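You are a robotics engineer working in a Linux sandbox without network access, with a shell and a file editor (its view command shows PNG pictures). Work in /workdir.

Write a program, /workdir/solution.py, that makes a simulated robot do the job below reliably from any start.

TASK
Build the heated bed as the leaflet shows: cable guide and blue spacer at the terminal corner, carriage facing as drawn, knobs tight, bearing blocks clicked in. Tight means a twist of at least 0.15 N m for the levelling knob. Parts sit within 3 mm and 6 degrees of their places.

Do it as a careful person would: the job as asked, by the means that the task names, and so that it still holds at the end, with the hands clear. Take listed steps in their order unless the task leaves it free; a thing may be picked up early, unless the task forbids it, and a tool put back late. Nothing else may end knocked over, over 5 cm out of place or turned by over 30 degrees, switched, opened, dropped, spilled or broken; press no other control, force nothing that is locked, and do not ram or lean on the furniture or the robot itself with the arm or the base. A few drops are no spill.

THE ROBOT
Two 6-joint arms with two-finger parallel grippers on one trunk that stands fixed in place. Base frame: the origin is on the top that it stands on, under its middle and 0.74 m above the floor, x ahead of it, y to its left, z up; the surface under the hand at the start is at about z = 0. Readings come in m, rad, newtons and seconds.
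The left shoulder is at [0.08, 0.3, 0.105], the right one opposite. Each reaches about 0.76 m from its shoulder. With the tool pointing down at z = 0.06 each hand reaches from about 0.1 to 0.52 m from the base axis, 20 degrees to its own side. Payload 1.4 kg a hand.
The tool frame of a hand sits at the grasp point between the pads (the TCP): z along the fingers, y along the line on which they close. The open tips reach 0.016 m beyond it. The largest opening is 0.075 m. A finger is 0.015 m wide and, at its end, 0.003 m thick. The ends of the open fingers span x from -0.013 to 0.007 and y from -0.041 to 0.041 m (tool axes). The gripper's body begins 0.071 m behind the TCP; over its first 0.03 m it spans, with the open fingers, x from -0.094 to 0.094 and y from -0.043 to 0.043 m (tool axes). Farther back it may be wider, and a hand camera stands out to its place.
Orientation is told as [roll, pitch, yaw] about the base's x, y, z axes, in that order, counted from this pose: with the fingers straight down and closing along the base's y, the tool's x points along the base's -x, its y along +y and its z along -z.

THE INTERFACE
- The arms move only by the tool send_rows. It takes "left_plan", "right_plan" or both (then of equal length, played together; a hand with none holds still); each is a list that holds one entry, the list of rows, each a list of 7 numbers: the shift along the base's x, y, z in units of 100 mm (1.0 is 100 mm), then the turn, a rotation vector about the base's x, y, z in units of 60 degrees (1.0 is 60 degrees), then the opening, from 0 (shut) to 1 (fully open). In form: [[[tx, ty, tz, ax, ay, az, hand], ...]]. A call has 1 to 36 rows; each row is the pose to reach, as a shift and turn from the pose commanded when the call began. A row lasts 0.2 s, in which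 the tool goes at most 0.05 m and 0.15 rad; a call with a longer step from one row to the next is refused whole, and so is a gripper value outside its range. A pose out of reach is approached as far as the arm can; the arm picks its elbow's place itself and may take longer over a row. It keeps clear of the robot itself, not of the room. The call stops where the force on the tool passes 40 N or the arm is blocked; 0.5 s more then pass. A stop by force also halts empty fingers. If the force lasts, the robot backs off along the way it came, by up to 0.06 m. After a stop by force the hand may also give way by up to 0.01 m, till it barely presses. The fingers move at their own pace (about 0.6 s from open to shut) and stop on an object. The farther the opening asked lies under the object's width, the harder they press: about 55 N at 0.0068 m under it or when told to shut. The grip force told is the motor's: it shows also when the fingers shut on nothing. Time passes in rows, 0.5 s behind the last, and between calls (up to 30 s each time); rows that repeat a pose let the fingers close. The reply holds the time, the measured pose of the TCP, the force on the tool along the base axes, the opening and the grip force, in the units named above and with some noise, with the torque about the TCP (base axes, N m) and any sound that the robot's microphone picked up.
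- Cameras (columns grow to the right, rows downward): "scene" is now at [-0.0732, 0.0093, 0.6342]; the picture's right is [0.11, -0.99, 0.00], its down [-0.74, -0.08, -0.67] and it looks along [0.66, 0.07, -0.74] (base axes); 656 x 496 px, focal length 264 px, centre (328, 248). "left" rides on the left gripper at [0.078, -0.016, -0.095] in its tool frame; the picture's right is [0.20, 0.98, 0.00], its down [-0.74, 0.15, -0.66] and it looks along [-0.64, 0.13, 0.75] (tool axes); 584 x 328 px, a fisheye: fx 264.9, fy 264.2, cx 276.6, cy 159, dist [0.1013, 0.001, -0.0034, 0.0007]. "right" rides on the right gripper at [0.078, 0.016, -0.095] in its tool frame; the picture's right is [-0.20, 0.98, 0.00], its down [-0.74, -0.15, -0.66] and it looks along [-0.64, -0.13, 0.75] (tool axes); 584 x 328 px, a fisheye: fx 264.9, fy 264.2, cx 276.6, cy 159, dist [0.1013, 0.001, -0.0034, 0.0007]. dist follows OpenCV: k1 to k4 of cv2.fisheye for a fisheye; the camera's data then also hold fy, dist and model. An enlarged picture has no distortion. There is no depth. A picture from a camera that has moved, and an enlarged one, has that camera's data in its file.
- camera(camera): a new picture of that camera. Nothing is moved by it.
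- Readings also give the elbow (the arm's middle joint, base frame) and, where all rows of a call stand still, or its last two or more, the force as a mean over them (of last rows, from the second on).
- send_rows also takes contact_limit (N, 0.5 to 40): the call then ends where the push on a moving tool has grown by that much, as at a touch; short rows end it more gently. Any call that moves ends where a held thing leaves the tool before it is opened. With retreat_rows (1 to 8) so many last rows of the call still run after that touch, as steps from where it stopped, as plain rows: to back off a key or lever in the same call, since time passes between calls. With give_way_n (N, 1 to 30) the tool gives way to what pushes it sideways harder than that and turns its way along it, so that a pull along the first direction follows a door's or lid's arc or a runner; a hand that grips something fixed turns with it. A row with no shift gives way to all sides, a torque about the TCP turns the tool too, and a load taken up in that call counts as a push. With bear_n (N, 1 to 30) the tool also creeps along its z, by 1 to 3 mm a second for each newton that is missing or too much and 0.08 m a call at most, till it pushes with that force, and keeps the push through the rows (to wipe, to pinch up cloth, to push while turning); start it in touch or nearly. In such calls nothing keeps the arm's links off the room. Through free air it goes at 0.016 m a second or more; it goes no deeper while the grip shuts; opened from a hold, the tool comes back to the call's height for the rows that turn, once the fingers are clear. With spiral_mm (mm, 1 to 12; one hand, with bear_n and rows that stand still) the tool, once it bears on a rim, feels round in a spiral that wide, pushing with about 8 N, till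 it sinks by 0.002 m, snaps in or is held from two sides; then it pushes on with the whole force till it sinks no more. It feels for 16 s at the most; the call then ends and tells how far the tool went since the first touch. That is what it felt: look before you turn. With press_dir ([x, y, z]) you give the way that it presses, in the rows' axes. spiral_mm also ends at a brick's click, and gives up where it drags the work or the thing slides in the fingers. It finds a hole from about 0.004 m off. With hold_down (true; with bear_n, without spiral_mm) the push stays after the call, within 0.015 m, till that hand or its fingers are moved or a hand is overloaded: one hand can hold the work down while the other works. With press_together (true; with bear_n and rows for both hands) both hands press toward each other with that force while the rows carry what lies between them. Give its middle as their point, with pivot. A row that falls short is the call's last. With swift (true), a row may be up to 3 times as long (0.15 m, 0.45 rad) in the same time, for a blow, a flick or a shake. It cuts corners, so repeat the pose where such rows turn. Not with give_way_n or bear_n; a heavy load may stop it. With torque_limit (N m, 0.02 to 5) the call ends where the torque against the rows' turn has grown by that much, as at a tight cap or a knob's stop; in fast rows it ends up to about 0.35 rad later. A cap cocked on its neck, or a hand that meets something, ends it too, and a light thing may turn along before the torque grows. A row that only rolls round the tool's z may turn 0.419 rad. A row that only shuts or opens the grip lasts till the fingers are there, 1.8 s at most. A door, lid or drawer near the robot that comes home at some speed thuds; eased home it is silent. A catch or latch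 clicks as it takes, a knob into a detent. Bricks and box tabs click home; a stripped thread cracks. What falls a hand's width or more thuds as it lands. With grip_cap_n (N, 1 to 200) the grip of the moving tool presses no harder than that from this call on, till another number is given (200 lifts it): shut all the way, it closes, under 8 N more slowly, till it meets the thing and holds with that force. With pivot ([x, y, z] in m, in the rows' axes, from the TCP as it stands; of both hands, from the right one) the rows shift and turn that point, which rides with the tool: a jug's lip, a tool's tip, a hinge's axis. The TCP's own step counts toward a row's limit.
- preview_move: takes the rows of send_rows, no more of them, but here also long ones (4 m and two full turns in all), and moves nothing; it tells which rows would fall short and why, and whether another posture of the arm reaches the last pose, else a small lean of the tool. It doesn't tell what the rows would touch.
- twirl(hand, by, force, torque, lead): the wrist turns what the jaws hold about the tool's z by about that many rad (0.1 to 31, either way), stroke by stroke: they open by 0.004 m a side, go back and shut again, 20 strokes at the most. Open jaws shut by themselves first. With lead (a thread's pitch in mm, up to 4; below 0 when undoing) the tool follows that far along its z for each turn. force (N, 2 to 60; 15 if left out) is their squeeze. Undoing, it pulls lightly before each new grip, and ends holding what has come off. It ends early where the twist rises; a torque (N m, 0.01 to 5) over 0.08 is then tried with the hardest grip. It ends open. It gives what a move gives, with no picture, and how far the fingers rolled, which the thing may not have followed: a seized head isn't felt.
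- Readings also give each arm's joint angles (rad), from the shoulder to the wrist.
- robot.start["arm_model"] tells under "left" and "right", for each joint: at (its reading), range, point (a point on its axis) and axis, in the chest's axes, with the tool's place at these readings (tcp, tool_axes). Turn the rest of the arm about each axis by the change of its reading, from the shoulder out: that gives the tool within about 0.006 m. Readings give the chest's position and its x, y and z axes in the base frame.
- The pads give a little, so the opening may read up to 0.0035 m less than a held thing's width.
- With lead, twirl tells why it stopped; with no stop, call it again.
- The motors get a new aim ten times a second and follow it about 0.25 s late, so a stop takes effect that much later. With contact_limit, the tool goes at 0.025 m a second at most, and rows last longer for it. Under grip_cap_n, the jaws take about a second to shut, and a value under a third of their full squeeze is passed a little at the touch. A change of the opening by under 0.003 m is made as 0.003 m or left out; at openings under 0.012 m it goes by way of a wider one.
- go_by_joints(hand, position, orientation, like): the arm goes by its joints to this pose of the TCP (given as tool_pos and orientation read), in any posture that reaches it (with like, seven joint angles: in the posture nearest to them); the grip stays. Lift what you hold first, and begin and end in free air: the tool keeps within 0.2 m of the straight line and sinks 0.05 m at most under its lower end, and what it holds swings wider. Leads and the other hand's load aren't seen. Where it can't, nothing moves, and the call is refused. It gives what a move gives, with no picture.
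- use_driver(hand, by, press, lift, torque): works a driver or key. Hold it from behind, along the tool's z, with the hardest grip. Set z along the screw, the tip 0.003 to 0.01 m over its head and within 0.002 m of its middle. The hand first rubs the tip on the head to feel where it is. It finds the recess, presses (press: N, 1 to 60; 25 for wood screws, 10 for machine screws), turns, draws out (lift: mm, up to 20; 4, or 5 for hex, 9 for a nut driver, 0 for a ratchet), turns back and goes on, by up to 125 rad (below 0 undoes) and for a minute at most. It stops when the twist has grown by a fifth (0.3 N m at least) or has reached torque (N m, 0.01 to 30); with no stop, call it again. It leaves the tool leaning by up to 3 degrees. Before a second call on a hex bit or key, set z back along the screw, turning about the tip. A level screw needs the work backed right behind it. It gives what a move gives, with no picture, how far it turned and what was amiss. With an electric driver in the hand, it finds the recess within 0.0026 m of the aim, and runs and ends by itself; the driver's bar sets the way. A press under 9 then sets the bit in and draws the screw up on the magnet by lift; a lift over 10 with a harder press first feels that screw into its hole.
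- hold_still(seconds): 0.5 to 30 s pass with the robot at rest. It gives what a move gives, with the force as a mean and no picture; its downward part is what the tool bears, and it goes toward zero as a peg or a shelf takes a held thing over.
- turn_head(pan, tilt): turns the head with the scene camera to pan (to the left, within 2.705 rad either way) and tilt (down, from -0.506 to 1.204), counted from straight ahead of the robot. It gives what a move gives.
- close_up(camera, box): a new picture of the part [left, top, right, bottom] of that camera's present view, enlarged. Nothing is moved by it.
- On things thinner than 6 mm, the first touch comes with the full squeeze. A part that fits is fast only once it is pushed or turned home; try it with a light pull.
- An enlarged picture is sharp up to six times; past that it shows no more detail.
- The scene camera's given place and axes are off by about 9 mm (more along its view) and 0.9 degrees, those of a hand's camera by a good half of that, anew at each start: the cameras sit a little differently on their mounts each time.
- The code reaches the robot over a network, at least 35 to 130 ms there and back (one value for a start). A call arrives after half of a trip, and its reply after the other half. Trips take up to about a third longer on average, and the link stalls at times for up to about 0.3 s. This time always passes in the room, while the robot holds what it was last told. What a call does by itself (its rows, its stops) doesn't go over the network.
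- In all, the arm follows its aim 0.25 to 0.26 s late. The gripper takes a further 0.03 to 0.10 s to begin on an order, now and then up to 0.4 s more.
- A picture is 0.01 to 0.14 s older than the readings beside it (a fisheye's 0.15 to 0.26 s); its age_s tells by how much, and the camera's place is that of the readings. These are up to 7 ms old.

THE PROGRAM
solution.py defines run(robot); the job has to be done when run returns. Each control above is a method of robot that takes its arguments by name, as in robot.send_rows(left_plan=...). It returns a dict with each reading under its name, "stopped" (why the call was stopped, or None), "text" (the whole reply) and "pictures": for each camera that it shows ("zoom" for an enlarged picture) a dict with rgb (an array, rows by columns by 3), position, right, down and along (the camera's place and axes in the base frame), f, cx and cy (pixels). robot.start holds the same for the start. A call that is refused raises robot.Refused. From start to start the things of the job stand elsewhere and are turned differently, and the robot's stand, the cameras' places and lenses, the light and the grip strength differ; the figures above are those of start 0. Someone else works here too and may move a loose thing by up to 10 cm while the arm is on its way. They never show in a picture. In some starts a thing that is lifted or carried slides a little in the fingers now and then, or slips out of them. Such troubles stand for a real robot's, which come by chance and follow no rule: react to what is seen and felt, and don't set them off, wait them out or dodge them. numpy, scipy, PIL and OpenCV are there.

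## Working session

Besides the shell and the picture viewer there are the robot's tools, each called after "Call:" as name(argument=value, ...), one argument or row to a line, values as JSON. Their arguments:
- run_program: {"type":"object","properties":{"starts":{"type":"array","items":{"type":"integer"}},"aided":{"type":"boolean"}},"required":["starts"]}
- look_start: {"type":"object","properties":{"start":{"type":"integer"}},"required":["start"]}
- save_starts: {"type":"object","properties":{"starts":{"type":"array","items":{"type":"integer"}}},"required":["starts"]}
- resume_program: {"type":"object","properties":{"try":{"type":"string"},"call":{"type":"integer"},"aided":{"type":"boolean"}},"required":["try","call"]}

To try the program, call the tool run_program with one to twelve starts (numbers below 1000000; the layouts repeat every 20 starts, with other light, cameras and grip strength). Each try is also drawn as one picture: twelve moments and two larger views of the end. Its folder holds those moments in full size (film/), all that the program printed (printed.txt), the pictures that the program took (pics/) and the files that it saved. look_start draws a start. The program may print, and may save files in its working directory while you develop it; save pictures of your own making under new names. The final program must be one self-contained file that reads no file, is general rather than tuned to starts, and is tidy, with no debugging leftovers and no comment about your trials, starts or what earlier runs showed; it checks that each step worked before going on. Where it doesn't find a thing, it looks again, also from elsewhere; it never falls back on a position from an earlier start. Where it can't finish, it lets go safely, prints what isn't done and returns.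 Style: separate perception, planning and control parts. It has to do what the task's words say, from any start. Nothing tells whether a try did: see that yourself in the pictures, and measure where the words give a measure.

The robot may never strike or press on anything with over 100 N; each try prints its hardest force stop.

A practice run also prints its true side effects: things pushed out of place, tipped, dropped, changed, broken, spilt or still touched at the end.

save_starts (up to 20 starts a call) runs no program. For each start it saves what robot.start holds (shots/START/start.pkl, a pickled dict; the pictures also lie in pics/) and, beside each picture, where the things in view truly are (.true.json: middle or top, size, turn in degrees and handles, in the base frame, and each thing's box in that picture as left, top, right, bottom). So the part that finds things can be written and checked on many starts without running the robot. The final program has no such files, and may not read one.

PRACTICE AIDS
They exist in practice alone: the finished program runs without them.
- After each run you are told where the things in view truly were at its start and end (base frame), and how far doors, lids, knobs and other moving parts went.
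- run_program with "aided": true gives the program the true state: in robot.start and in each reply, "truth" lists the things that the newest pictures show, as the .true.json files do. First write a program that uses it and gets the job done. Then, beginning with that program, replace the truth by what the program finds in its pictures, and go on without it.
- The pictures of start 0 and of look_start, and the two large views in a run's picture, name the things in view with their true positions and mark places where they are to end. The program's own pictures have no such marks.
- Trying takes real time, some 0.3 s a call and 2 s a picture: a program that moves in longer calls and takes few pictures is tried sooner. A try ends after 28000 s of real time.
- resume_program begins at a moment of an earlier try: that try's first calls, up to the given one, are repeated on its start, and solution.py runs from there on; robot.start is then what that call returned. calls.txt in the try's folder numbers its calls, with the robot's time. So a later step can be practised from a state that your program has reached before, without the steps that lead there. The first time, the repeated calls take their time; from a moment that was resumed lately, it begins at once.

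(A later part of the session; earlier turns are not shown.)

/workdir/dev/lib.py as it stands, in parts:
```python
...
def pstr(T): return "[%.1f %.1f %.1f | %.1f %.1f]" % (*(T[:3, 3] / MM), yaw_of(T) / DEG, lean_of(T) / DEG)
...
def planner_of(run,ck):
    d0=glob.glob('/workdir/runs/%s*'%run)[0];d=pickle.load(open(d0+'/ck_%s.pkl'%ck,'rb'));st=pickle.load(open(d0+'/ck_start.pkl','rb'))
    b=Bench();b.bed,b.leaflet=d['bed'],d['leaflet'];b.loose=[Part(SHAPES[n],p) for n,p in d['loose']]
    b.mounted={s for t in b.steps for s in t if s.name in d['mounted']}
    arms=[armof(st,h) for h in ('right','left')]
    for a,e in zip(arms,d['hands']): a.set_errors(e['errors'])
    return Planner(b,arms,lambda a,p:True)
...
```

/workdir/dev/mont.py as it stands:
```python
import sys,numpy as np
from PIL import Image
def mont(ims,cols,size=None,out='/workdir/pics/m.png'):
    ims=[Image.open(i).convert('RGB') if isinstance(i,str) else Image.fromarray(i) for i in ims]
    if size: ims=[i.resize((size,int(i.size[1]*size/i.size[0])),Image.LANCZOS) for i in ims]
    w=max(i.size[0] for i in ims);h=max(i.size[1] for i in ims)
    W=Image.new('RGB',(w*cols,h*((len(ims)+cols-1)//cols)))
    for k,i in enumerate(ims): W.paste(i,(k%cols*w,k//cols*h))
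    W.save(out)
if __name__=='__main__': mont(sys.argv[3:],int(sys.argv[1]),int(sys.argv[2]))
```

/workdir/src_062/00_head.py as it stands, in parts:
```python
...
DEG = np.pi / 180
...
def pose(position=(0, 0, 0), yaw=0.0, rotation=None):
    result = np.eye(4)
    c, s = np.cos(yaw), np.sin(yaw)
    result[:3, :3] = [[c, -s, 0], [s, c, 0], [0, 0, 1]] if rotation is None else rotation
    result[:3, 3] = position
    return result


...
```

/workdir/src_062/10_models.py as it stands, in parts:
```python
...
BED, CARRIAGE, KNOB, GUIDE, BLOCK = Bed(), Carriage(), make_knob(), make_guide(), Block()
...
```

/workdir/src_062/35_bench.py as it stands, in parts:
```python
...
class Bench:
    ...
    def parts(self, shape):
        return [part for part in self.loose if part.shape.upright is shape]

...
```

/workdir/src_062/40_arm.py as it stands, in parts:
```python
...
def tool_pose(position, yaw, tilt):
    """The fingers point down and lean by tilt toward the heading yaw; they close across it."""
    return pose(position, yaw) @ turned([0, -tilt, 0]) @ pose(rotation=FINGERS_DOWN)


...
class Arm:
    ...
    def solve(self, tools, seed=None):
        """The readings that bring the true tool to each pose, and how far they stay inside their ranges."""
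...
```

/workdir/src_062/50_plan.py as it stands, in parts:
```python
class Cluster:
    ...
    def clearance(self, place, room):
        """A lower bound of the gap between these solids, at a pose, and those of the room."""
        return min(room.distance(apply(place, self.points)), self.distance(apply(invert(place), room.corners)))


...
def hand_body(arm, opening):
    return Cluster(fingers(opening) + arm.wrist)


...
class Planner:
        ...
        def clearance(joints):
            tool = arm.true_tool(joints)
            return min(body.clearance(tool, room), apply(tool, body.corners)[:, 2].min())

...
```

View /workdir/pics/m.png

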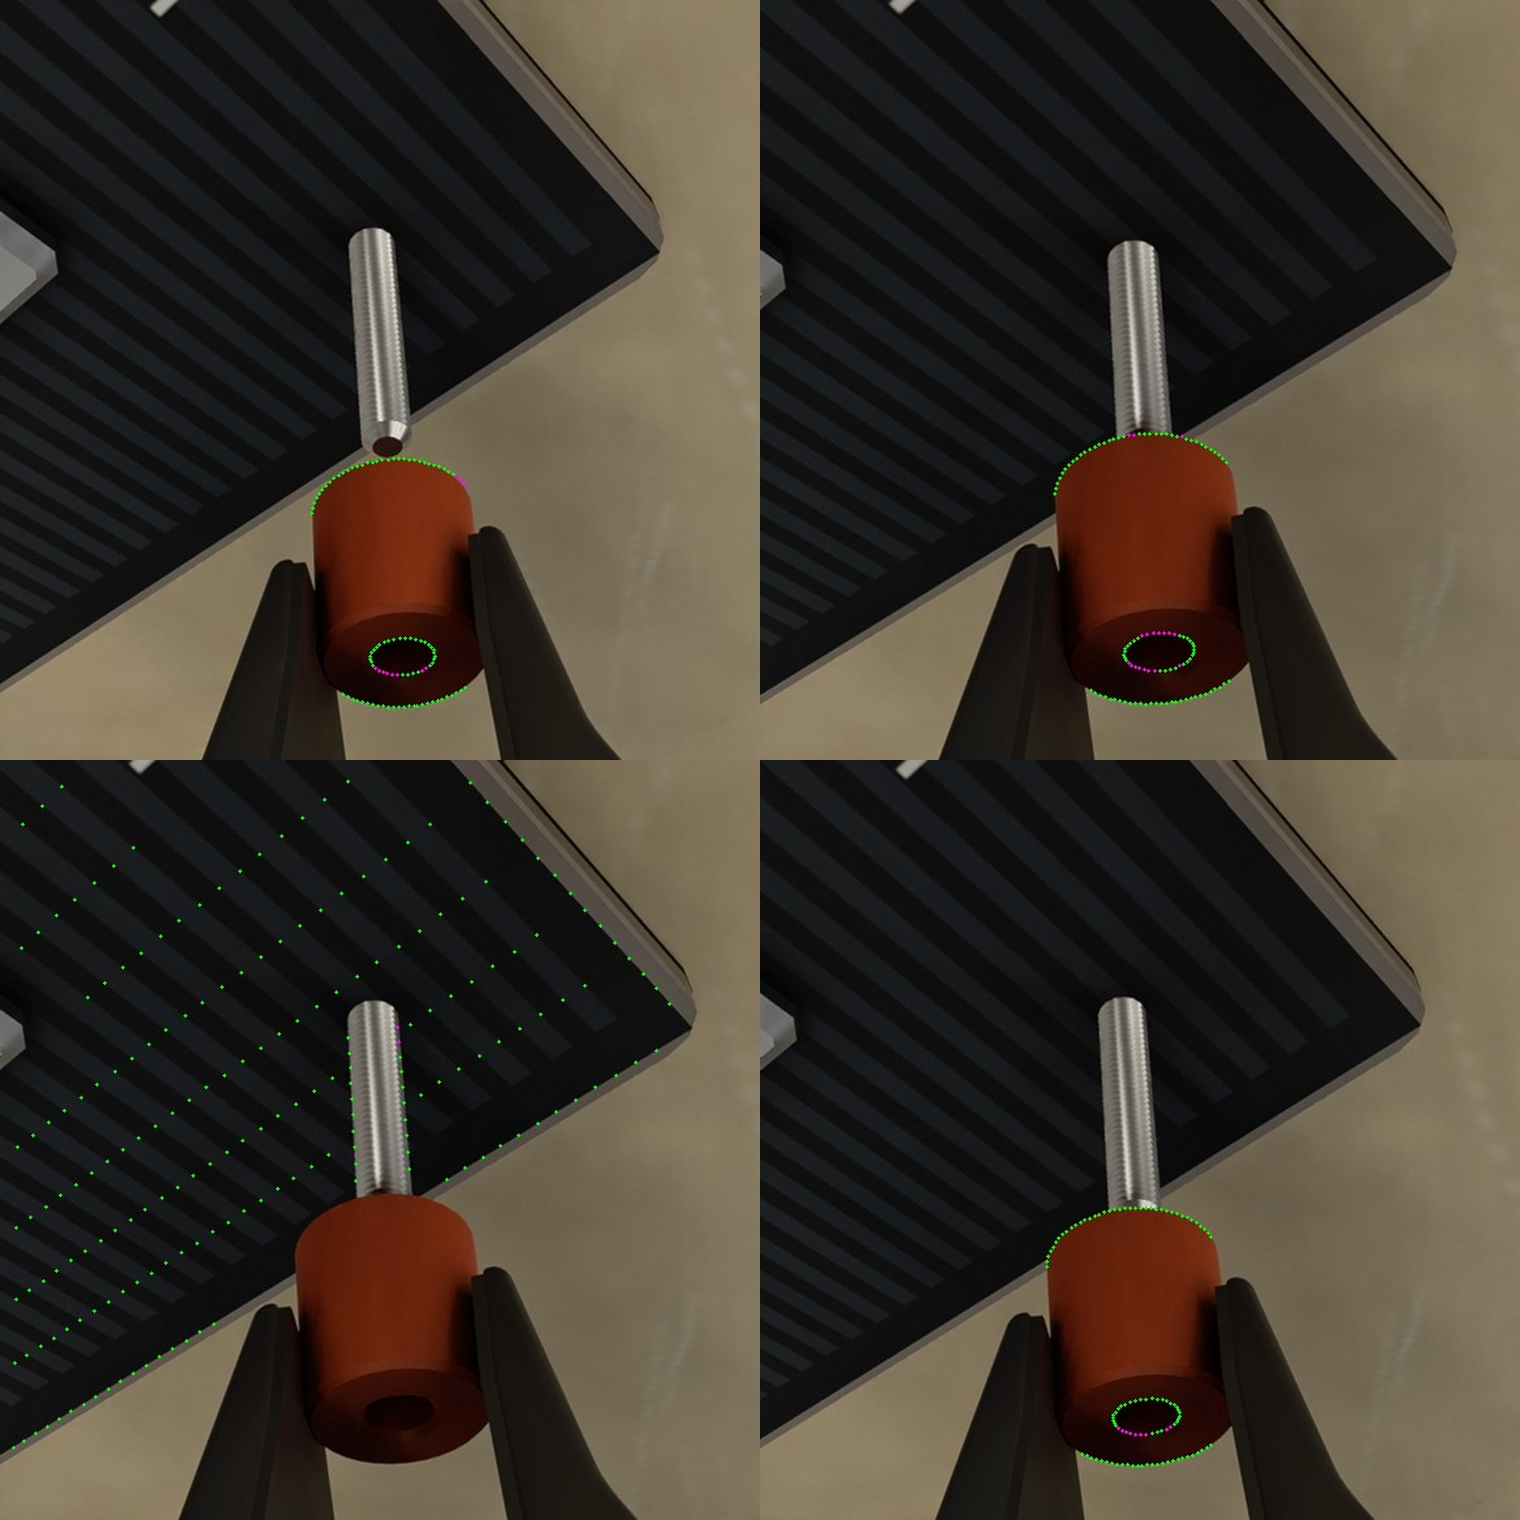

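```bash
cd /workdir && grep -n "TROUBLE\|^leg \|  parts\|  tile\|fit cable\|fit t[0-9]" runs/062_start239/log.txt | sed -n 1,44p | cut -c1-230; grep -n "guide" runs/062_start239/printed.txt | head; ls runs/062_start239/ck_*
```

```text
4:  tile d002 []
5:  tile d003 []
6:  tile d004 [('kn', '[479.0 -357.7 -0.0 | 15.0 0.0]'), ('kn', '[384.5 -224.2 -0.0 | 0.0 0.0]'), ('kn', '[278.7 -177.5 -0.0 | 0.0 0.0]'), ('kn', '[235.1 -319.2 -0.0 | 0.0 0.0]'), ('be', '[535.0 -317.6 0.0 | 150.0 0.0]'), ('be', '
7:  tile d005 [('ca', '[69.4 -67.7 -0.0 | -120.0 0.0]')]
8:  tile d006 [('kn', '[479.0 -357.5 -0.0 | 15.0 0.0]'), ('kn', '[384.6 -224.0 -0.0 | 0.0 0.0]'), ('kn', '[278.8 -177.5 0.0 | 0.0 0.0]'), ('kn', '[235.0 -322.8 -0.0 | 0.0 0.0]'), ('be', '[535.0 -317.6 0.0 | 150.0 0.0]'), ('be', '[
9:  tile d007 [('kn', '[279.0 -177.3 -0.0 | 0.0 0.0]'), ('kn', '[234.9 -322.9 -0.0 | 0.0 0.0]'), ('ca', '[86.3 -80.5 -0.0 | 45.0 0.0]'), ('or', '[214.3 -150.6 0.0 | 0.0 0.0]'), ('or', '[172.6 -230.1 0.0 | 0.0 0.0]'), ('bl', '[198.
10:  tile d008 [('kn', '[234.7 -323.0 -0.0 | 0.0 0.0]'), ('or', '[172.8 -230.8 0.0 | 0.0 0.0]'), ('bl', '[198.4 -444.2 0.0 | 0.0 0.0]')]
51:TROUBLE install no hand can take the cable guide where it lies and bring it to its place 
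53:TROUBLE install no hand can take the cable guide where it lies and bring it to its place 
55:TROUBLE install no hand can take the cable guide where it lies and bring it to its place 
58:  tile d022 []
59:  tile d023 []
60:  tile d024 [('kn', '[479.1 -357.7 -0.0 | 15.0 0.0]'), ('kn', '[384.5 -224.2 -0.0 | 0.0 0.0]'), ('kn', '[278.9 -177.4 -0.0 | 0.0 0.0]'), ('kn', '[235.0 -319.2 -0.0 | 0.0 0.0]'), ('be', '[535.3 -317.6 0.0 | 150.0 0.0]'), ('be', 
61:  tile d025 [('ca', '[69.5 -67.7 -0.0 | -120.0 0.0]')]
62:  tile d026 [('kn', '[478.8 -357.3 -0.0 | 15.0 0.0]'), ('kn', '[384.7 -224.1 -0.0 | 0.0 0.0]'), ('kn', '[278.8 -177.5 -0.0 | 0.0 0.0]'), ('kn', '[235.0 -322.8 -0.0 | 0.0 0.0]'), ('be', '[535.1 -317.8 0.0 | 150.0 0.0]'), ('be', 
63:  tile d027 [('kn', '[278.7 -177.4 -0.0 | 0.0 0.0]'), ('kn', '[234.7 -322.9 -0.0 | 0.0 0.0]'), ('or', '[214.2 -150.6 0.0 | 0.0 0.0]'), ('or', '[172.5 -230.0 0.0 | 0.0 0.0]'), ('bl', '[198.3 -444.1 0.0 | 0.0 0.0]')]
64:  tile d028 [('kn', '[234.6 -323.0 -0.0 | 0.0 0.0]'), ('or', '[172.6 -230.4 0.0 | 0.0 0.0]'), ('bl', '[198.4 -443.9 0.0 | 0.0 0.0]')]
71:leg cable guide left 140 -12.00 [69.5 -67.7 -0.0 | -120.0 0.0] relay [218.5 175.0 0.0 | 90.0 0.0] -1.40 -1.33
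74:  parts d029 [('kn', '[277.8 -177.9 0.0 | 0.0 0.0]'), ('be', '[465.9 -166.6 0.0 | 120.0 0.0]'), ('ca', '[69.3 -67.6 0.0 | -120.0 0.0]'), ('or', '[213.5 -151.3 0.0 | 0.0 0.0]'), ('or', '[358.0 -166.4 0.0 | 0.0 0.0]')]
75:  fit cable guide ['d030'] [69.3 -67.6 0.0 | -120.0 0.0] -> [68.4 -69.1 1.3 | -113.9 0.2] 0.70 157 [0.04 0.02 0.1 ]
76:  fit cable guide ['d031'] [71.2 -65.3 0.0 | -140.0 0.0] -> [68.4 -69.1 1.3 | -113.9 0.2] 0.70 155 [0.04 0.02 0.1 ]
77:  fit cable guide ['d032'] [68.3 -70.3 0.0 | -100.0 0.0] -> [68.4 -69.1 1.3 | -113.9 0.2] 0.70 156 [0.04 0.02 0.1 ]
78:  fit cable guide ['d033'] [84.1 -76.1 0.0 | 60.0 0.0] -> [86.9 -75.2 -4.9 | 65.6 0.0] 0.26 50 [0.1  0.08 0.3 ]
79:  fit cable guide ['d034'] [68.4 -69.1 1.3 | -113.9 0.2] -> [68.9 -68.3 -0.9 | -114.5 3.3] 0.83 184 [0.04 0.03 0.12]
80:  fit cable guide ['d035'] [69.3 -67.6 0.0 | -120.0 0.0] -> [68.9 -68.3 -1.0 | -114.5 3.4] 0.82 182 [0.04 0.03 0.12]
81:  fit cable guide ['d036'] [69.3 -67.6 0.0 | -120.0 0.0] -> [68.4 -69.1 1.3 | -113.9 0.2] 0.68 152 [0.04 0.02 0.11]
82:  fit cable guide ['d037'] [71.2 -65.3 0.0 | -140.0 0.0] -> [68.4 -69.1 1.3 | -113.9 0.2] 0.70 155 [0.04 0.02 0.1 ]
83:  fit cable guide ['d038'] [68.3 -70.4 0.0 | -100.0 0.0] -> [68.4 -69.1 1.4 | -113.9 0.2] 0.74 164 [0.03 0.02 0.09]
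84:  fit cable guide ['d039'] [84.0 -76.1 0.0 | 60.0 0.0] -> [85.7 -74.6 -4.9 | 65.6 0.1] 0.27 52 [0.08 0.06 0.26]
85:  fit cable guide ['d040'] [68.4 -69.1 1.4 | -113.9 0.2] -> [68.9 -68.3 -0.9 | -114.5 3.3] 0.82 183 [0.04 0.03 0.12]
86:  fit cable guide ['d041'] [69.3 -67.6 0.0 | -120.0 0.0] -> [68.9 -68.3 -0.9 | -114.6 3.3] 0.82 182 [0.04 0.03 0.12]
87:  fit t9 cable guide ['d042'] [83.5 -75.2 0.0 | -15.0 0.0] -> [83.4 -75.0 -0.5 | -21.8 0.6] 0.37 82 [0.02 0.05 0.13]
88:  fit t9 cable guide ['d043'] [71.7 -72.1 0.0 | 165.0 0.0] -> [71.0 -74.9 0.8 | 168.2 0.3] 0.19 42 [0.06 0.08 0.26]
89:  fit t9 cable guide ['d044'] [83.4 -75.0 -0.5 | -21.8 0.6] -> [83.6 -73.9 -2.4 | -18.9 7.2] 0.46 100 [0.03 0.05 0.12]
90:  fit t9 cable guide ['d045'] [83.5 -75.2 0.0 | -15.0 0.0] -> [83.7 -73.8 -2.4 | -18.6 7.7] 0.46 100 [0.03 0.04 0.12]
91:  fit t11 cable guide ['d046'] [71.5 -75.1 0.0 | 60.0 0.0] -> [75.1 -77.0 -3.4 | 66.2 0.8] 0.47 93 [0.04 0.06 0.18]
92:  fit t11 cable guide ['d047'] [78.0 -63.8 0.0 | -120.0 0.0] -> [79.7 -67.3 3.1 | -114.5 0.3] 0.21 43 [0.07 0.06 0.27]
93:  fit t11 cable guide ['d048'] [75.1 -77.0 -3.4 | 66.2 0.8] -> [75.8 -78.2 -1.4 | 66.6 6.5] 0.46 89 [0.05 0.06 0.31]
94:  fit t11 cable guide ['d049'] [71.5 -75.1 0.0 | 60.0 0.0] -> [75.6 -78.2 -0.6 | 66.6 6.9] 0.50 98 [0.04 0.04 0.22]
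99:  fit cable guide ['d050'] [68.9 -68.3 -0.9 | -114.5 0.0] -> [69.5 -69.1 1.2 | -114.0 0.2] 0.90 231 [0.02 0.01 0.05]
103:TROUBLE install no clear way for the hand 
111:  fit cable guide ['d051'] [180.4 180.3 13.7 | -119.7 0.3] -> [180.7 180.5 13.9 | -120.3 0.2] 0.98 199 [0.02 0.01 0.06]
123:  parts d052 [('ca', '[178.3 179.2 0.0 | -120.0 0.0]')]
125:leg cable guide left 90 -12.00 [178.3 179.2 0.0 | -120.0 0.0]  [220.8 99.0 4.0 | -7.2 0.0] 0.41 -0.98
1:trouble: no hand can take the cable guide where it lies and bring it to its place
2:trouble: no hand can take the cable guide where it lies and bring it to its place
3:trouble: no hand can take the cable guide where it lies and bring it to its place
runs/062_start239/ck_bearing_block_1.pkl
runs/062_start239/ck_bearing_block_2.pkl
runs/062_start239/ck_bearing_block_3.pkl
runs/062_start239/ck_blue_spacer.pkl
runs/062_start239/ck_cable_guide.pkl
runs/062_start239/ck_carriage.pkl
runs/062_start239/ck_end.pkl
runs/062_start239/ck_held_bearing_block_1.pkl
runs/062_start239/ck_held_bearing_block_2.pkl
runs/062_start239/ck_held_bearing_block_3.pkl
runs/062_start239/ck_held_blue_spacer.pkl
runs/062_start239/ck_held_cable_guide.pkl
runs/062_start239/ck_held_carriage.pkl
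runs/062_start239/ck_held_knob_1.pkl
runs/062_start239/ck_held_knob_2.pkl
runs/062_start239/ck_held_knob_3.pkl
runs/062_start239/ck_held_knob_4.pkl
runs/062_start239/ck_held_orange_spacer_1.pkl
runs/062_start239/ck_held_orange_spacer_2.pkl
runs/062_start239/ck_held_orange_spacer_3.pkl
runs/062_start239/ck_knob_1.pkl
runs/062_start239/ck_knob_2.pkl
runs/062_start239/ck_knob_3.pkl
runs/062_start239/ck_knob_4.pkl
runs/062_start239/ck_orange_spacer_1.pkl
runs/062_start239/ck_orange_spacer_2.pkl
runs/062_start239/ck_orange_spacer_3.pkl
runs/062_start239/ck_prepared.pkl
runs/062_start239/ck_start.pkl
runs/062_start239/ck_trouble_48.pkl
runs/062_start239/ck_trouble_76.pkl
```

```bash
cd /workdir && for d in runs/*_start{139,199,219,239}; do echo $d; grep -n "TROUBLE\|^leg cable" $d/log.txt | head -6 | cut -c1-170; done; sed -n 44,58p runs/062_start239/log.txt | cut -c1-200; sed -n 100,112p runs/062_start239/log.txt | cut -c1-200; cat src/35_bench.py
```

```text
runs/043_start139
53:leg cable guide right -90 42.00 [46.9 -47.4 -0.0 | -120.0 0.0] relay [189.3 207.4 0.0 | 150.0 0.0] -1.08 0.11
101:leg cable guide left -90 8.00 [189.7 208.8 0.0 | 150.1 0.0]  [198.9 118.7 4.0 | -7.3 0.0] 0.64 0.02
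768:TROUBLE install no clear way for the hand 
779:TROUBLE install the knob is not where it was 
runs/055_start199
56:leg cable guide left 140 -12.00 [61.3 -43.8 -0.0 | -120.0 0.0] relay [193.5 200.0 0.0 | 90.0 0.0] -1.65 -1.31
73:TROUBLE install no clear way for the hand 
82:TROUBLE install the left hand was stopped: the held thing left the tool 
95:leg cable guide left 160 15.00 [177.5 131.4 0.0 | -165.0 0.0] relay [239.3 207.4 0.0 | 150.0 0.0] -1.64 -0.70
133:leg cable guide left -90 8.00 [240.5 209.0 0.0 | 150.5 0.0]  [212.0 123.5 4.0 | -6.9 0.0] 0.65 0.02
356:TROUBLE install the left hand was stopped: the held thing left the tool 
runs/058_start219
57:leg cable guide left 120 0.00 [76.9 -44.4 -0.0 | -120.0 0.0] relay [168.5 150.0 0.0 | 90.0 0.0] -1.86 -1.04
75:TROUBLE install no clear way for the hand 
81:TROUBLE install no clear way for the hand 
101:leg cable guide left 90 -24.00 [154.5 157.4 0.0 | -150.0 0.0]  [226.5 123.7 4.0 | -6.6 0.0] -0.56 -0.98
runs/062_start239
51:TROUBLE install no hand can take the cable guide where it lies and bring it to its place 
53:TROUBLE install no hand can take the cable guide where it lies and bring it to its place 
55:TROUBLE install no hand can take the cable guide where it lies and bring it to its place 
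71:leg cable guide left 140 -12.00 [69.5 -67.7 -0.0 | -120.0 0.0] relay [218.5 175.0 0.0 | 90.0 0.0] -1.40 -1.33
103:TROUBLE install no clear way for the hand 
125:leg cable guide left 90 -12.00 [178.3 179.2 0.0 | -120.0 0.0]  [220.8 99.0 4.0 | -7.2 0.0] 0.41 -0.98
  fit heated bed ['d019'] [294.5 4.1 0.0 | -7.2 0.0] -> [292.4 3.6 0.2 | -7.3 0.4] 0.99 478 [0.1  0.04 0.05]
  misfits [1.21 1.77 1.93 1.85 1.27] [-0.51 -0.02  0.39  3.75 -1.32 -0.28] [-1.11  1.45 -2.35] [ 21.22 -22.37  -5.54]
   .45 t60.5 r n8 lag[-0.5 -0.8  0.3  0.6  0.5 -0.6] at[ 290.1 -102.    80.3] y105.3 F[0.9 3.5 0.8] w75.0/0 Tz-0.03   
  fit heated bed ['d020'] [294.5 4.1 0.0 | -7.2 0.0] -> [293.9 0.8 -0.9 | -7.4 0.3] 0.97 354 [0.1  0.08 0.1 ]
  misfits [1.62 1.33 2.81 1.25 1.71 1.8 ] [-0.44 -0.05 -0.06  4.16 -1.4  -0.26] [-2.05  3.07 -3.11] [ 20.82 -21.98  -9.36]
CHECKPOINT prepared calls 47 time 60.50 real 85
   .48 t69.9 r n22 lag[-0.2 -0.3  0.5  0.3  0.4  0.6] at[ 133.2 -506.1  151.6] y-70.1 F[ 2.4 -2.7  1.8] w75.0/0 Tz0.02   
TROUBLE install no hand can take the cable guide where it lies and bring it to its place 
CHECKPOINT trouble 48 calls 48 time 69.90 real 99
TROUBLE install no hand can take the cable guide where it lies and bring it to its place 
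CHECKPOINT trouble 48 calls 48 time 69.90 real 108
TROUBLE install no hand can take the cable guide where it lies and bring it to its place 
CHECKPOINT trouble 48 calls 48 time 69.90 real 121
bed d021 [294.5 4.1 0.0 | -7.2 0.0] 0.99
  tile d022 []
   .75 t110.9 l n1 lag[ 0.4  0.1  0.2 -0.  -0.2  0.5] at[ 88.6 -75.   21.8] y25.7 F[ 0.5 -1.2  0.5] w20.3/16 Tz0.00 {'grip_cap_n': 20}  
   .76 t112.2 l n1 lag[ 0.1 -1.1 -0.7  0.7 -0.3 -0.1] at[ 89.7 -73.1  37.7] y26.0 F[-0.5  0.6 -2.3] w20.3/17 Tz0.04   
CHECKPOINT held cable guide calls 76 time 112.20 real 171
TROUBLE install no clear way for the hand 
CHECKPOINT trouble 76 calls 76 time 112.20 real 176
   .77 t117.0 l n1 lag[-0.  -0.1 -0.2  0.3  0.   0.2] at[ 89.7 -73.4  37.7] y26.0 F[-0.4 -0.9  0.2] w20.3/16 Tz-0.02   
   .78 t118.0 l n2 lag[-0.1 -0.6 -0.7  0.5  0.  -0. ] at[ 89.6 -72.1  76.7] y26.0 F[-0.5  0.9 -3.2] w20.3/17 Tz-0.05   
      preview [193.6 173.0 16.2 | -160.0 168.0] every row is in reach
      preview [193.6 173.0 16.2 | -160.0 168.0] every row is in reach
   .81 t121.1 l n9 lag[ 0.3  0.5  0.8 -0.9  0.1 -0.2] at[200.3 171.8  49.4] y20.5 F[ 2.1 -1.9  2. ] w20.3/17 Tz0.02   
   .82 t122.1 l n2 lag[ 0.6  0.3  0.9 -0.9 -0.7  0.1] at[199.2 171.1  34.4] y20.0 F[-1.1  1.1  1.7] w20.3/17 Tz-0.02   
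  fit cable guide ['d051'] [180.4 180.3 13.7 | -119.7 0.3] -> [180.7 180.5 13.9 | -120.3 0.2] 0.98 199 [0.02 0.01 0.06]
  in tool [10.0 14.8 23.4 | -40.9 168.0] -> [9.9 15.2 23.2 | -40.3 168.1] [-0.35  0.17  0.23 -0.03 -0.1  -0.65]


class Part:
    """A loose part and where it was last seen."""

    def __init__(self, shape, place):
        self.shape, self.pose = shape, place


class Slot:
    """The place of a part.  Its seat is in the bed's frame; entry is the height over it at which the part engages."""

    def __init__(self, name, shape, seat, entry):
        self.name, self.shape, self.seat, self.entry = name, shape, seat, entry
        self.pressed_home = False


def make_slots():
    """The leaflet's steps, each a list of slots that may be filled in any order."""
    def on_stud(name, shape, stud, height):
        return Slot(name, shape, pose(stud + height * UP), STUD_TOP - height)

    deck = BED_TOP + TALL_SPACER.height
    return [[on_stud("cable guide", GUIDE, STUDS[0], BED_TOP)],
            [on_stud("blue spacer", SHORT_SPACER, STUDS[0], deck - SHORT_SPACER.height)],
            [on_stud(f"orange spacer {k}", TALL_SPACER, STUDS[k], BED_TOP) for k in (1, 2, 3)],
            [on_stud("carriage", CARRIAGE, np.zeros(3), deck)],
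            [on_stud(f"knob {k + 1}", KNOB, STUDS[k], deck + 3 * MM) for k in range(4)],
            [Slot(f"bearing block {k + 1}", BLOCK, pose(POCKETS[k] + deck * UP), POCKET_DEPTH) for k in range(3)]]


class Bench:
    """What is known of the things on the table; mounted has the slots that hold, or may hold, their part."""

    def __init__(self):
        self.bed = self.leaflet = None
        self.steps, self.loose, self.mounted = make_slots(), [], set()

    def parts(self, shape):
        return [part for part in self.loose if part.shape.upright is shape]

    def missing(self, shape):
        """How many parts of a shape are neither mounted nor known to lie about."""
        empty = sum(slot.shape is shape and slot not in self.mounted for step in self.steps for slot in step)
        return max(0, empty - len(self.parts(shape)))

    def complete(self):
        return not any(map(self.missing, SMALL_SHAPES + (CARRIAGE,)))

    def is_mounted(self, shape, place):
        """Whether a part seen at a place is one that sits in a slot."""
        return any(ground_gap(place @ pose(shape.centre), self.bed @ slot.seat @ pose(slot.shape.centre))
                   < 0.7 * shape.radius for slot in self.mounted if slot.shape is shape.upright)

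    def mounted_solids(self, bed, *without):
        return [solid for slot in self.mounted if slot not in without
                for solid in placed(slot.shape.rough, bed @ slot.seat)]

    def solids(self, *without):
        """The rough solids of everything on the table but some loose parts, or the parts in some slots."""
        solids = placed(BED.rough, self.bed) + self.mounted_solids(self.bed, *without)
        if self.leaflet is not None:
            solids.append(LEAFLET.moved(self.leaflet))
        return solids + [solid for part in self.loose if part not in without
                         for solid in placed(part.shape.rough, part.pose)]

    def beside(self, shape, place, without):
        """The solids that may hide a shape at a place: those near by, but for its own and any that run through it."""
        return [solid for solid in self.solids(without) if 0 < solid.distance(apply(place, shape.centre)) < 0.15]

    def in_sight(self, eye, points):
        """Whether the eye sees the bench at these points, and not a drawing on the leaflet."""
        if self.leaflet is None:
            return on_bench(points)
        return on_bench(points) & ~LEAFLET.moved(self.leaflet).hides(eye, points, 6 * MM)

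    def floors(self):
        """The slabs on which a dropped part may come to rest, the highest first."""
        slabs = placed(BED.rough[:2], self.bed)
        for place in ([part.pose for part in self.parts(CARRIAGE)]
                      + [self.bed @ slot.seat for slot in self.mounted if slot.shape is CARRIAGE]):
            slabs += placed(CARRIAGE.rough[:3], place)
        return sorted(slabs, key=lambda slab: -slab.centre[2])

    def floor_under(self, shape, eye, sight):
        """The height on which a part rests that is seen along a sight line, or None if no loose one can be there."""
        for slot in self.mounted:
            aside = np.cross(apply(self.bed @ slot.seat, shape.centre) - eye, unit(sight(0.0) - eye))
            if slot.shape is shape and np.linalg.norm(aside) < shape.radius:
                return None
        for slab in self.floors():
            top = slab.corners[:, 2].max()
            if slab.distance(np.r_[sight(top + shape.centre[2])[:2], slab.centre[2]]) < 0:
                return top
        return 0.0 if self.in_sight(eye, sight(shape.centre[2])[None])[0] else None

    def update(self, picture, camera, blockers):
        """Brings the list of small loose parts up to date with a picture; returns the parts that it shows."""
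        to_camera = invert(camera)
        fixed = placed(BED.raised[1:] + self.mounted_solids(np.eye(4)), to_camera @ self.bed)
        blockers = blockers + [solid for solid in fixed if solid.radius < 0.04]
        hidden = picture.cover(blockers) > 0
        shown = []
        for sighting in find_small_parts(picture, camera, blockers, self.floor_under):
            near = [part for part in self.parts(sighting.shape.upright)
                    if part not in shown and ground_gap(part.pose, sighting.pose) < 0.03]
            if not near:
                near = [Part(sighting.shape, sighting.pose)]
                self.loose += near
            shown.append(min(near, key=lambda part: ground_gap(part.pose, sighting.pose)))
            shown[-1].shape, shown[-1].pose = sighting.shape, sighting.pose
        unexplained = picture.cover([part.shape.hull.moved(to_camera @ part.pose) for part in shown]) == 0
        for part in [part for part in self.loose if part not in shown and part.shape.colour]:
            hull = part.shape.hull.moved(to_camera @ part.pose)
            area = picture.cover([hull]) > 0
            if picture.shows(hull.corners).all() and area.sum() > 80 and hidden[area].mean() < 0.3:
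                if (part.shape.colour(picture.rgb[area]) * unexplained[area]).mean() < 0.1:
                    self.loose.remove(part)
        return shown
```

```bash
cd /workdir && python3 dev/mont.py 2 700 runs/062_start239/d005* runs/062_start239/d007* runs/062_start239/d029* runs/062_start239/d034*
```

```text
(no output)
```

View /workdir/pics/m.png

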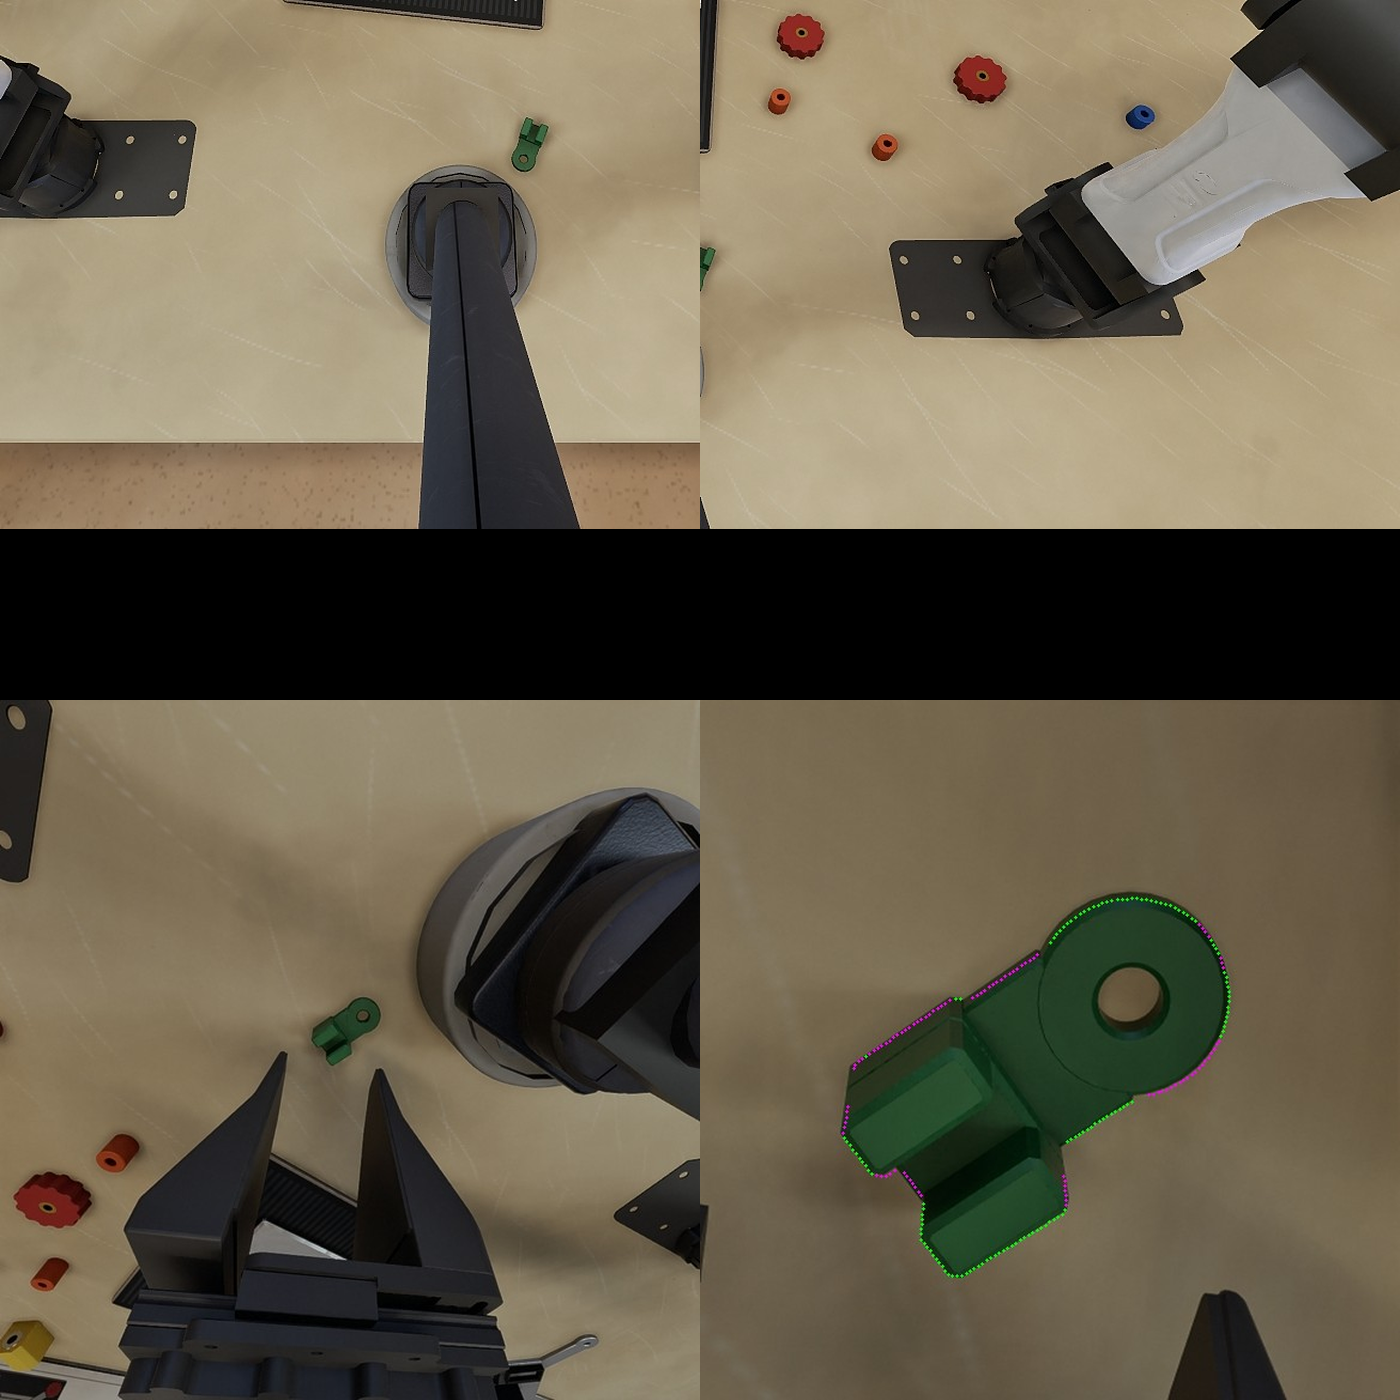

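```bash
cd /workdir && cat src/30_find.py | sed -n 1,182p | grep -n "" | sed -n 95,182p; grep -n "def shows" -A8 src/*.py
```

```text
95:    fits = [fit_flat(shape, picture, invert(camera) @ guess, blockers, leeway)
96:            for guess in guesses if yaw is None or abs(wrap(yaw_of(guess) - yaw)) <= 45 * DEG]
97:    merits = np.array([terminal_shown(picture, fit.pose) if shape is BED else fit.support for fit in fits])
98:    best = fits[merits.argmax()]
99:    clear = np.count_nonzero(merits > merits.max() - (0.3 if shape is BED else 0.06)) == 1
100:    return best if clear and best.support > 0.55 and best.count > 60 else None
101:
102:
103:def find_fallen_carriage(picture, camera, blockers, bed):
104:    """The fit in the camera's frame of a carriage that lies across the bed, or None."""
105:    fits = []
106:    for height in (8 * MM, 20 * MM):
107:        surfaces = surface_map(picture, raised(camera, -height), blockers)
108:        surfaces *= np.linalg.norm(bench_grid() - bed[:3, 3], axis=-1) < 0.3
109:        rough = raised(match_plan(surfaces, fallen_carriage_plan, 0.14, np.arange(0, 360, 6) * DEG)[0], height)
110:        fits.append(fit_flat(CARRIAGE, picture, invert(camera) @ rough, blockers, leeway(10, 8, 5, 5)))
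111:    best = max(fits, key=lambda fit: fit.support)
112:    return best if best.support > 0.55 and best.count > 60 else None
113:
114:
115:def find_leaflet(surfaces):
116:    """The middle of the leaflet's lower edge, with x pointing behind it, or None."""
117:    place, share = match_plan(surfaces, leaflet_plan, 0.28, np.arange(-40, 41, 2) * DEG)
118:    return place if share > 0.4 else None
119:
120:
121:def match_blob(picture, camera, shape, blob, unknown, floor):
122:    """The pose on a floor in which a shape's silhouette overlaps a blob of pixels best."""
123:    rows, columns = np.nonzero(blob)
124:    middle = np.array([columns.mean(), rows.mean()])
125:    to_camera = invert(camera)
126:    span = int(1.5 * shape.radius * picture.f / apply(to_camera, picture.ground_point(camera, middle, 0.01))[2]) + 4
127:    window = picture.window(middle, span)
128:    blob, known, corner = blob[window.area], ~unknown[window.area], window.corner
129:    best = Sighting(shape, None, 0.0)
130:    for yaw in np.arange(0, shape.period or DEG, 15 * DEG):
131:        stance = pose(floor * UP, yaw)
132:        centre, aim = apply(stance, shape.centre), middle.copy()
133:        for _ in range(3):
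134:            place = pose(picture.ground_point(camera, aim, centre[2]) - centre) @ stance
135:            whole = window.cover(placed(shape.fillers + shape.solids, to_camera @ place)) > 0
136:            rows, columns = np.nonzero(whole & known)
137:            if len(rows) < 0.45 * whole.sum() or not len(rows):
138:                break
139:            overlap = (whole & blob).sum() / ((whole & known) | blob).sum()
140:            if overlap > best.overlap:
141:                best = Sighting(shape, place, overlap)
142:            aim += middle - corner - [columns.mean(), rows.mean()]
143:    return best
144:
145:
146:def coloured(picture, shape):
147:    """The pixels of a shape's colour, and the gaps between them that are too dark to have any."""
148:    mask = shape.colour(picture.rgb) > 0.5
149:    bridged = cv2.morphologyEx(mask.astype(np.uint8), cv2.MORPH_CLOSE, np.ones((13, 13), np.uint8))
150:    return mask | (bridged > 0) & (picture.rgb.max(-1) < 24)
151:
152:
153:def find_small_parts(picture, camera, blockers, floor_under, kinds=SMALL_KINDS):
154:    """Sightings of small parts; each kind is a list of the shapes in which one may lie, the likeliest first.
155:
156:    floor_under(shape, eye, sight) gives the height of what a part rests on that
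157:    is seen along a sight line (a function of height), or None where none can be.
158:    """
159:    unknown = cv2.dilate(picture.cover(blockers), np.ones((5, 5), np.uint8)) > 0
160:    sightings = []
161:    for kind in kinds:
162:        shape = kind[0].upright
163:        mask = (coloured(picture, shape) & ~unknown).astype(np.uint8)
164:        count, labels, boxes, middles = cv2.connectedComponentsWithStats(mask)
165:        for label in range(1, count):
166:            sight = partial(picture.ground_point, camera, middles[label])
167:            radius = shape.radius * picture.f / np.linalg.norm(sight(shape.centre[2]) - camera[:3, 3])
168:            if radius < 4 or boxes[label, cv2.CC_STAT_AREA] < 0.3 * radius ** 2:
169:                continue
170:            floor = floor_under(shape, camera[:3, 3], sight)
171:            if floor is None:
172:                continue
173:            blob = np.zeros(mask.shape, np.uint8)
174:            contours = cv2.findContours((labels == label).astype(np.uint8), cv2.RETR_EXTERNAL, cv2.CHAIN_APPROX_SIMPLE)
175:            blob = cv2.drawContours(blob, contours[0], -1, 1, cv2.FILLED) > 0
176:            for lying in kind:
177:                sighting = match_blob(picture, camera, lying, blob, unknown, floor)
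178:                if sighting.overlap > (0.5 if lying is shape else 0.65):
179:                    sightings.append(sighting)
180:                    unknown = unknown | blob
181:                    break
182:    return sightings
src/20_fit.py:41:    def shows(self, points, border=4):
src/20_fit.py-42-        pixels = self.pixels(points)
src/20_fit.py-43-        return (points[..., 2] > 0.02) & ((pixels >= border) & (pixels < self.size - border)).all(-1)
src/20_fit.py-44-
src/20_fit.py-45-    def colours(self, pixels):
src/20_fit.py-46-        grid = pixels.astype(np.float32)
src/20_fit.py-47-        return cv2.remap(self.rgb, grid[..., 0], grid[..., 1], cv2.INTER_LINEAR, borderMode=cv2.BORDER_REPLICATE)
src/20_fit.py-48-
src/20_fit.py-49-    def ground_point(self, camera, pixel, height):
```

```bash
cd /workdir && cat > /tmp/t.py <<'EOF'
import sys;sys.path.insert(0,'/workdir/dev')
from lib import *
P=planner_of('062_start239','trouble_48')
part=P.bench.parts(GUIDE)[0];print(pstr(part.pose))
for arm in P.arms:
    x,y=(part.pose[:3,3]-arm.foot)[:2];swing,reach=np.arctan2(y,x),np.hypot(x,y)
    tools=[tool_pose(arm.foot+[r*np.cos(swing),r*np.sin(swing),0.08],swing,10*DEG) for r in np.arange(max(reach,0.19),0.165,-0.01)]
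    j,room=arm.solve(tools);obs=P.room()
    print(swing/DEG,reach,room,[round(hand_body(arm,0.075).clearance(t,obs)*1000) for t in tools],arm.limits[0]/DEG)
EOF
python3 /tmp/t.py; sed -n 1,113p src/40_arm.py
```

```text
[86.3 -80.5 -0.0 | 45.0 0.0]
83.18156797586053 0.22117333339583575 [0.59 0.59 0.58 0.57 0.56 0.55] [-35, -35, -36, -35, -36, -28] [-148.  173.]
-86.05112725192879 0.38129618004283966 [0.42 0.43 0.45 0.46 0.47 0.47 0.48 0.49 0.49 0.49 0.49 0.49 0.49 0.48 0.48 0.47 0.46 0.45 0.43 0.42 0.4  0.38] [-16, -19, -25, -34, -42, -41, -41, -41, -40, -39, -38, -40, -41, -42, -40, -42, -33, -23, -13, -5, -15, -25] [-148.  173.]


# ----------------------------------------------------------------------------
# Planning
# ----------------------------------------------------------------------------

JOINTS = [0, 1, 3, 4, 5, 6]
FINGERS_DOWN = np.diag([-1.0, 1.0, -1.0])
JOINT_MARGIN = 0.07
# A nearly straight elbow makes the arm swing, so it counts as near its limit: bends and the room that they count as.
ELBOW_BENDS, ELBOW_ROOMS = (0, 0.45, 0.8, 1.2, 3), (-1, 0, JOINT_MARGIN, 0.3, 2)


def tool_pose(position, yaw, tilt):
    """The fingers point down and lean by tilt toward the heading yaw; they close across it."""
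    return pose(position, yaw) @ turned([0, -tilt, 0]) @ pose(rotation=FINGERS_DOWN)


def tool_yaw(tool):
    return np.arctan2(-tool[..., 0, 1], tool[..., 1, 1])


class Arm:
    """The kinematics of one arm, as it reads and as it truly is.

    The true tool is the read one with an offset on each joint and on the arm's
    base; the camera has an offset on its mount.  All are found by calibrate.
    """

    SPREADS = np.repeat([0.05, 5 * MM, 0.007, 20 * MM, 0.01], [6, 3, 3, 3, 3])

    def __init__(self, model, chest, mount):
        self.home, self.limits = np.array(model["at"])[JOINTS], np.array(model["range"])[JOINTS]
        self.points = np.array(model["point"])[JOINTS] + chest
        self.axes = unit(np.array(model["axis"])[JOINTS])
        self.tool = pose(np.array(model["tcp"]) + chest, rotation=np.array(model["tool_axes"]).T)
        self.tool[:3, :3] = Rotation.from_matrix(self.tool[:3, :3]).as_matrix()
        self.foot = self.points[0] * [1, 1, 0]
        self.read_mount, self.wrist = mount, WRIST + [CAMERA_CASE.moved(mount)]
        self.set_errors(np.zeros(18))

    def set_errors(self, errors):
        self.errors = errors
        self.offsets, self.base = errors[:6], motion(errors[12:])
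        self.mount = self.read_mount @ motion(errors[6:12])

    def links(self, joints):
        """How each link has moved from its home, for rows of joint angles."""
        moves, current = [], np.eye(4)
        for point, axis, angle in zip(self.points, self.axes, np.moveaxis(joints - self.home, -1, 0)):
            cross = np.cross(np.eye(3), axis)
            angle = np.asarray(angle)[..., None, None]
            turn = np.eye(3) + np.sin(angle) * cross + (1 - np.cos(angle)) * (cross @ cross)
            step = np.zeros(turn.shape[:-2] + (4, 4))
            step[..., :3, :3], step[..., :3, 3], step[..., 3, 3] = turn, point - turn @ point, 1
            current = current @ step
            moves.append(current)
        return np.stack(moves, -3)

    def read_tool(self, joints):
        return self.links(joints)[..., -1, :, :] @ self.tool

    def true_tool(self, joints):
        return self.base @ self.read_tool(joints + self.offsets)

    def solve(self, tools, seed=None):
        """The readings that bring the true tool to each pose, and how far they stay inside their ranges."""
        goals = invert(self.base) @ np.reshape(tools, (-1, 4, 4))
        if seed is None:
            joints = np.tile(self.home, (len(goals), 1))
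            away = goals[:, :3, 3] - self.foot
            swing, sense = np.arctan2(away[:, 1], away[:, 0]), np.sign(self.axes[0, 2])
            joints[:, 0], joints[:, 5] = sense * swing, sense * wrap(swing - tool_yaw(goals))
        else:
            joints = np.broadcast_to(seed + self.offsets, (len(goals), 6)).copy()
        for _ in range(25):
            moves = self.links(joints)
            tool = moves[:, -1] @ self.tool
            miss = np.c_[goals[:, :3, 3] - tool[:, :3, 3], 0.2 * rotation_vector(goals @ tool.transpose(0, 2, 1))]
            if abs(miss).max() < 1e-6:
                break
            axes = np.einsum("nkij,kj->nki", moves[..., :3, :3], self.axes)
            points = np.einsum("nkij,kj->nki", moves[..., :3, :3], self.points) + moves[..., :3, 3]
            columns = np.concatenate([np.cross(axes, tool[:, None, :3, 3] - points), 0.2 * axes], -1)
            step = np.linalg.solve(columns @ columns.transpose(0, 2, 1) + 1e-5 * np.eye(6), columns @ miss[..., None])
            joints += step[..., 0] / np.maximum(1, abs(step).max(1) / 0.4)
        middles = self.limits.mean(1)
        joints = middles + wrap(joints - self.offsets - middles)
        room = np.minimum(joints - self.limits[:, 0], self.limits[:, 1] - joints)
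        room[:, 2] = np.minimum(room[:, 2], np.interp(joints[:, 2], ELBOW_BENDS, ELBOW_ROOMS))
        return joints, np.where(np.linalg.norm(miss, axis=1) < 0.2 * MM, room.min(1), -1.0)

    def postures(self, tools, seed=None):
        """The readings for poses that have to be in reach."""
        joints, room = self.solve(tools, seed)
        if room.min() < 0:
            raise Trouble("a pose is out of the arm's reach")
        return joints

    def calibrate(self, views):
        """Fits the errors to views, each of joint readings and the camera's true pose."""
        joints, cameras = (np.array(column) for column in zip(*views))

        def misfit(scaled):
            self.set_errors(scaled * self.SPREADS)
            gaps = invert(self.true_tool(joints) @ self.mount) @ cameras
            return np.c_[gaps[:, :3, 3] / (0.7 * MM), rotation_vector(gaps) / (0.2 * DEG)]

        def residuals(scaled):
            values = misfit(scaled).ravel()
            return np.r_[values / (1 + (values / 2) ** 2) ** 0.25, scaled]

        return np.linalg.norm(misfit(least_squares(residuals, self.errors / self.SPREADS).x), axis=1)
```

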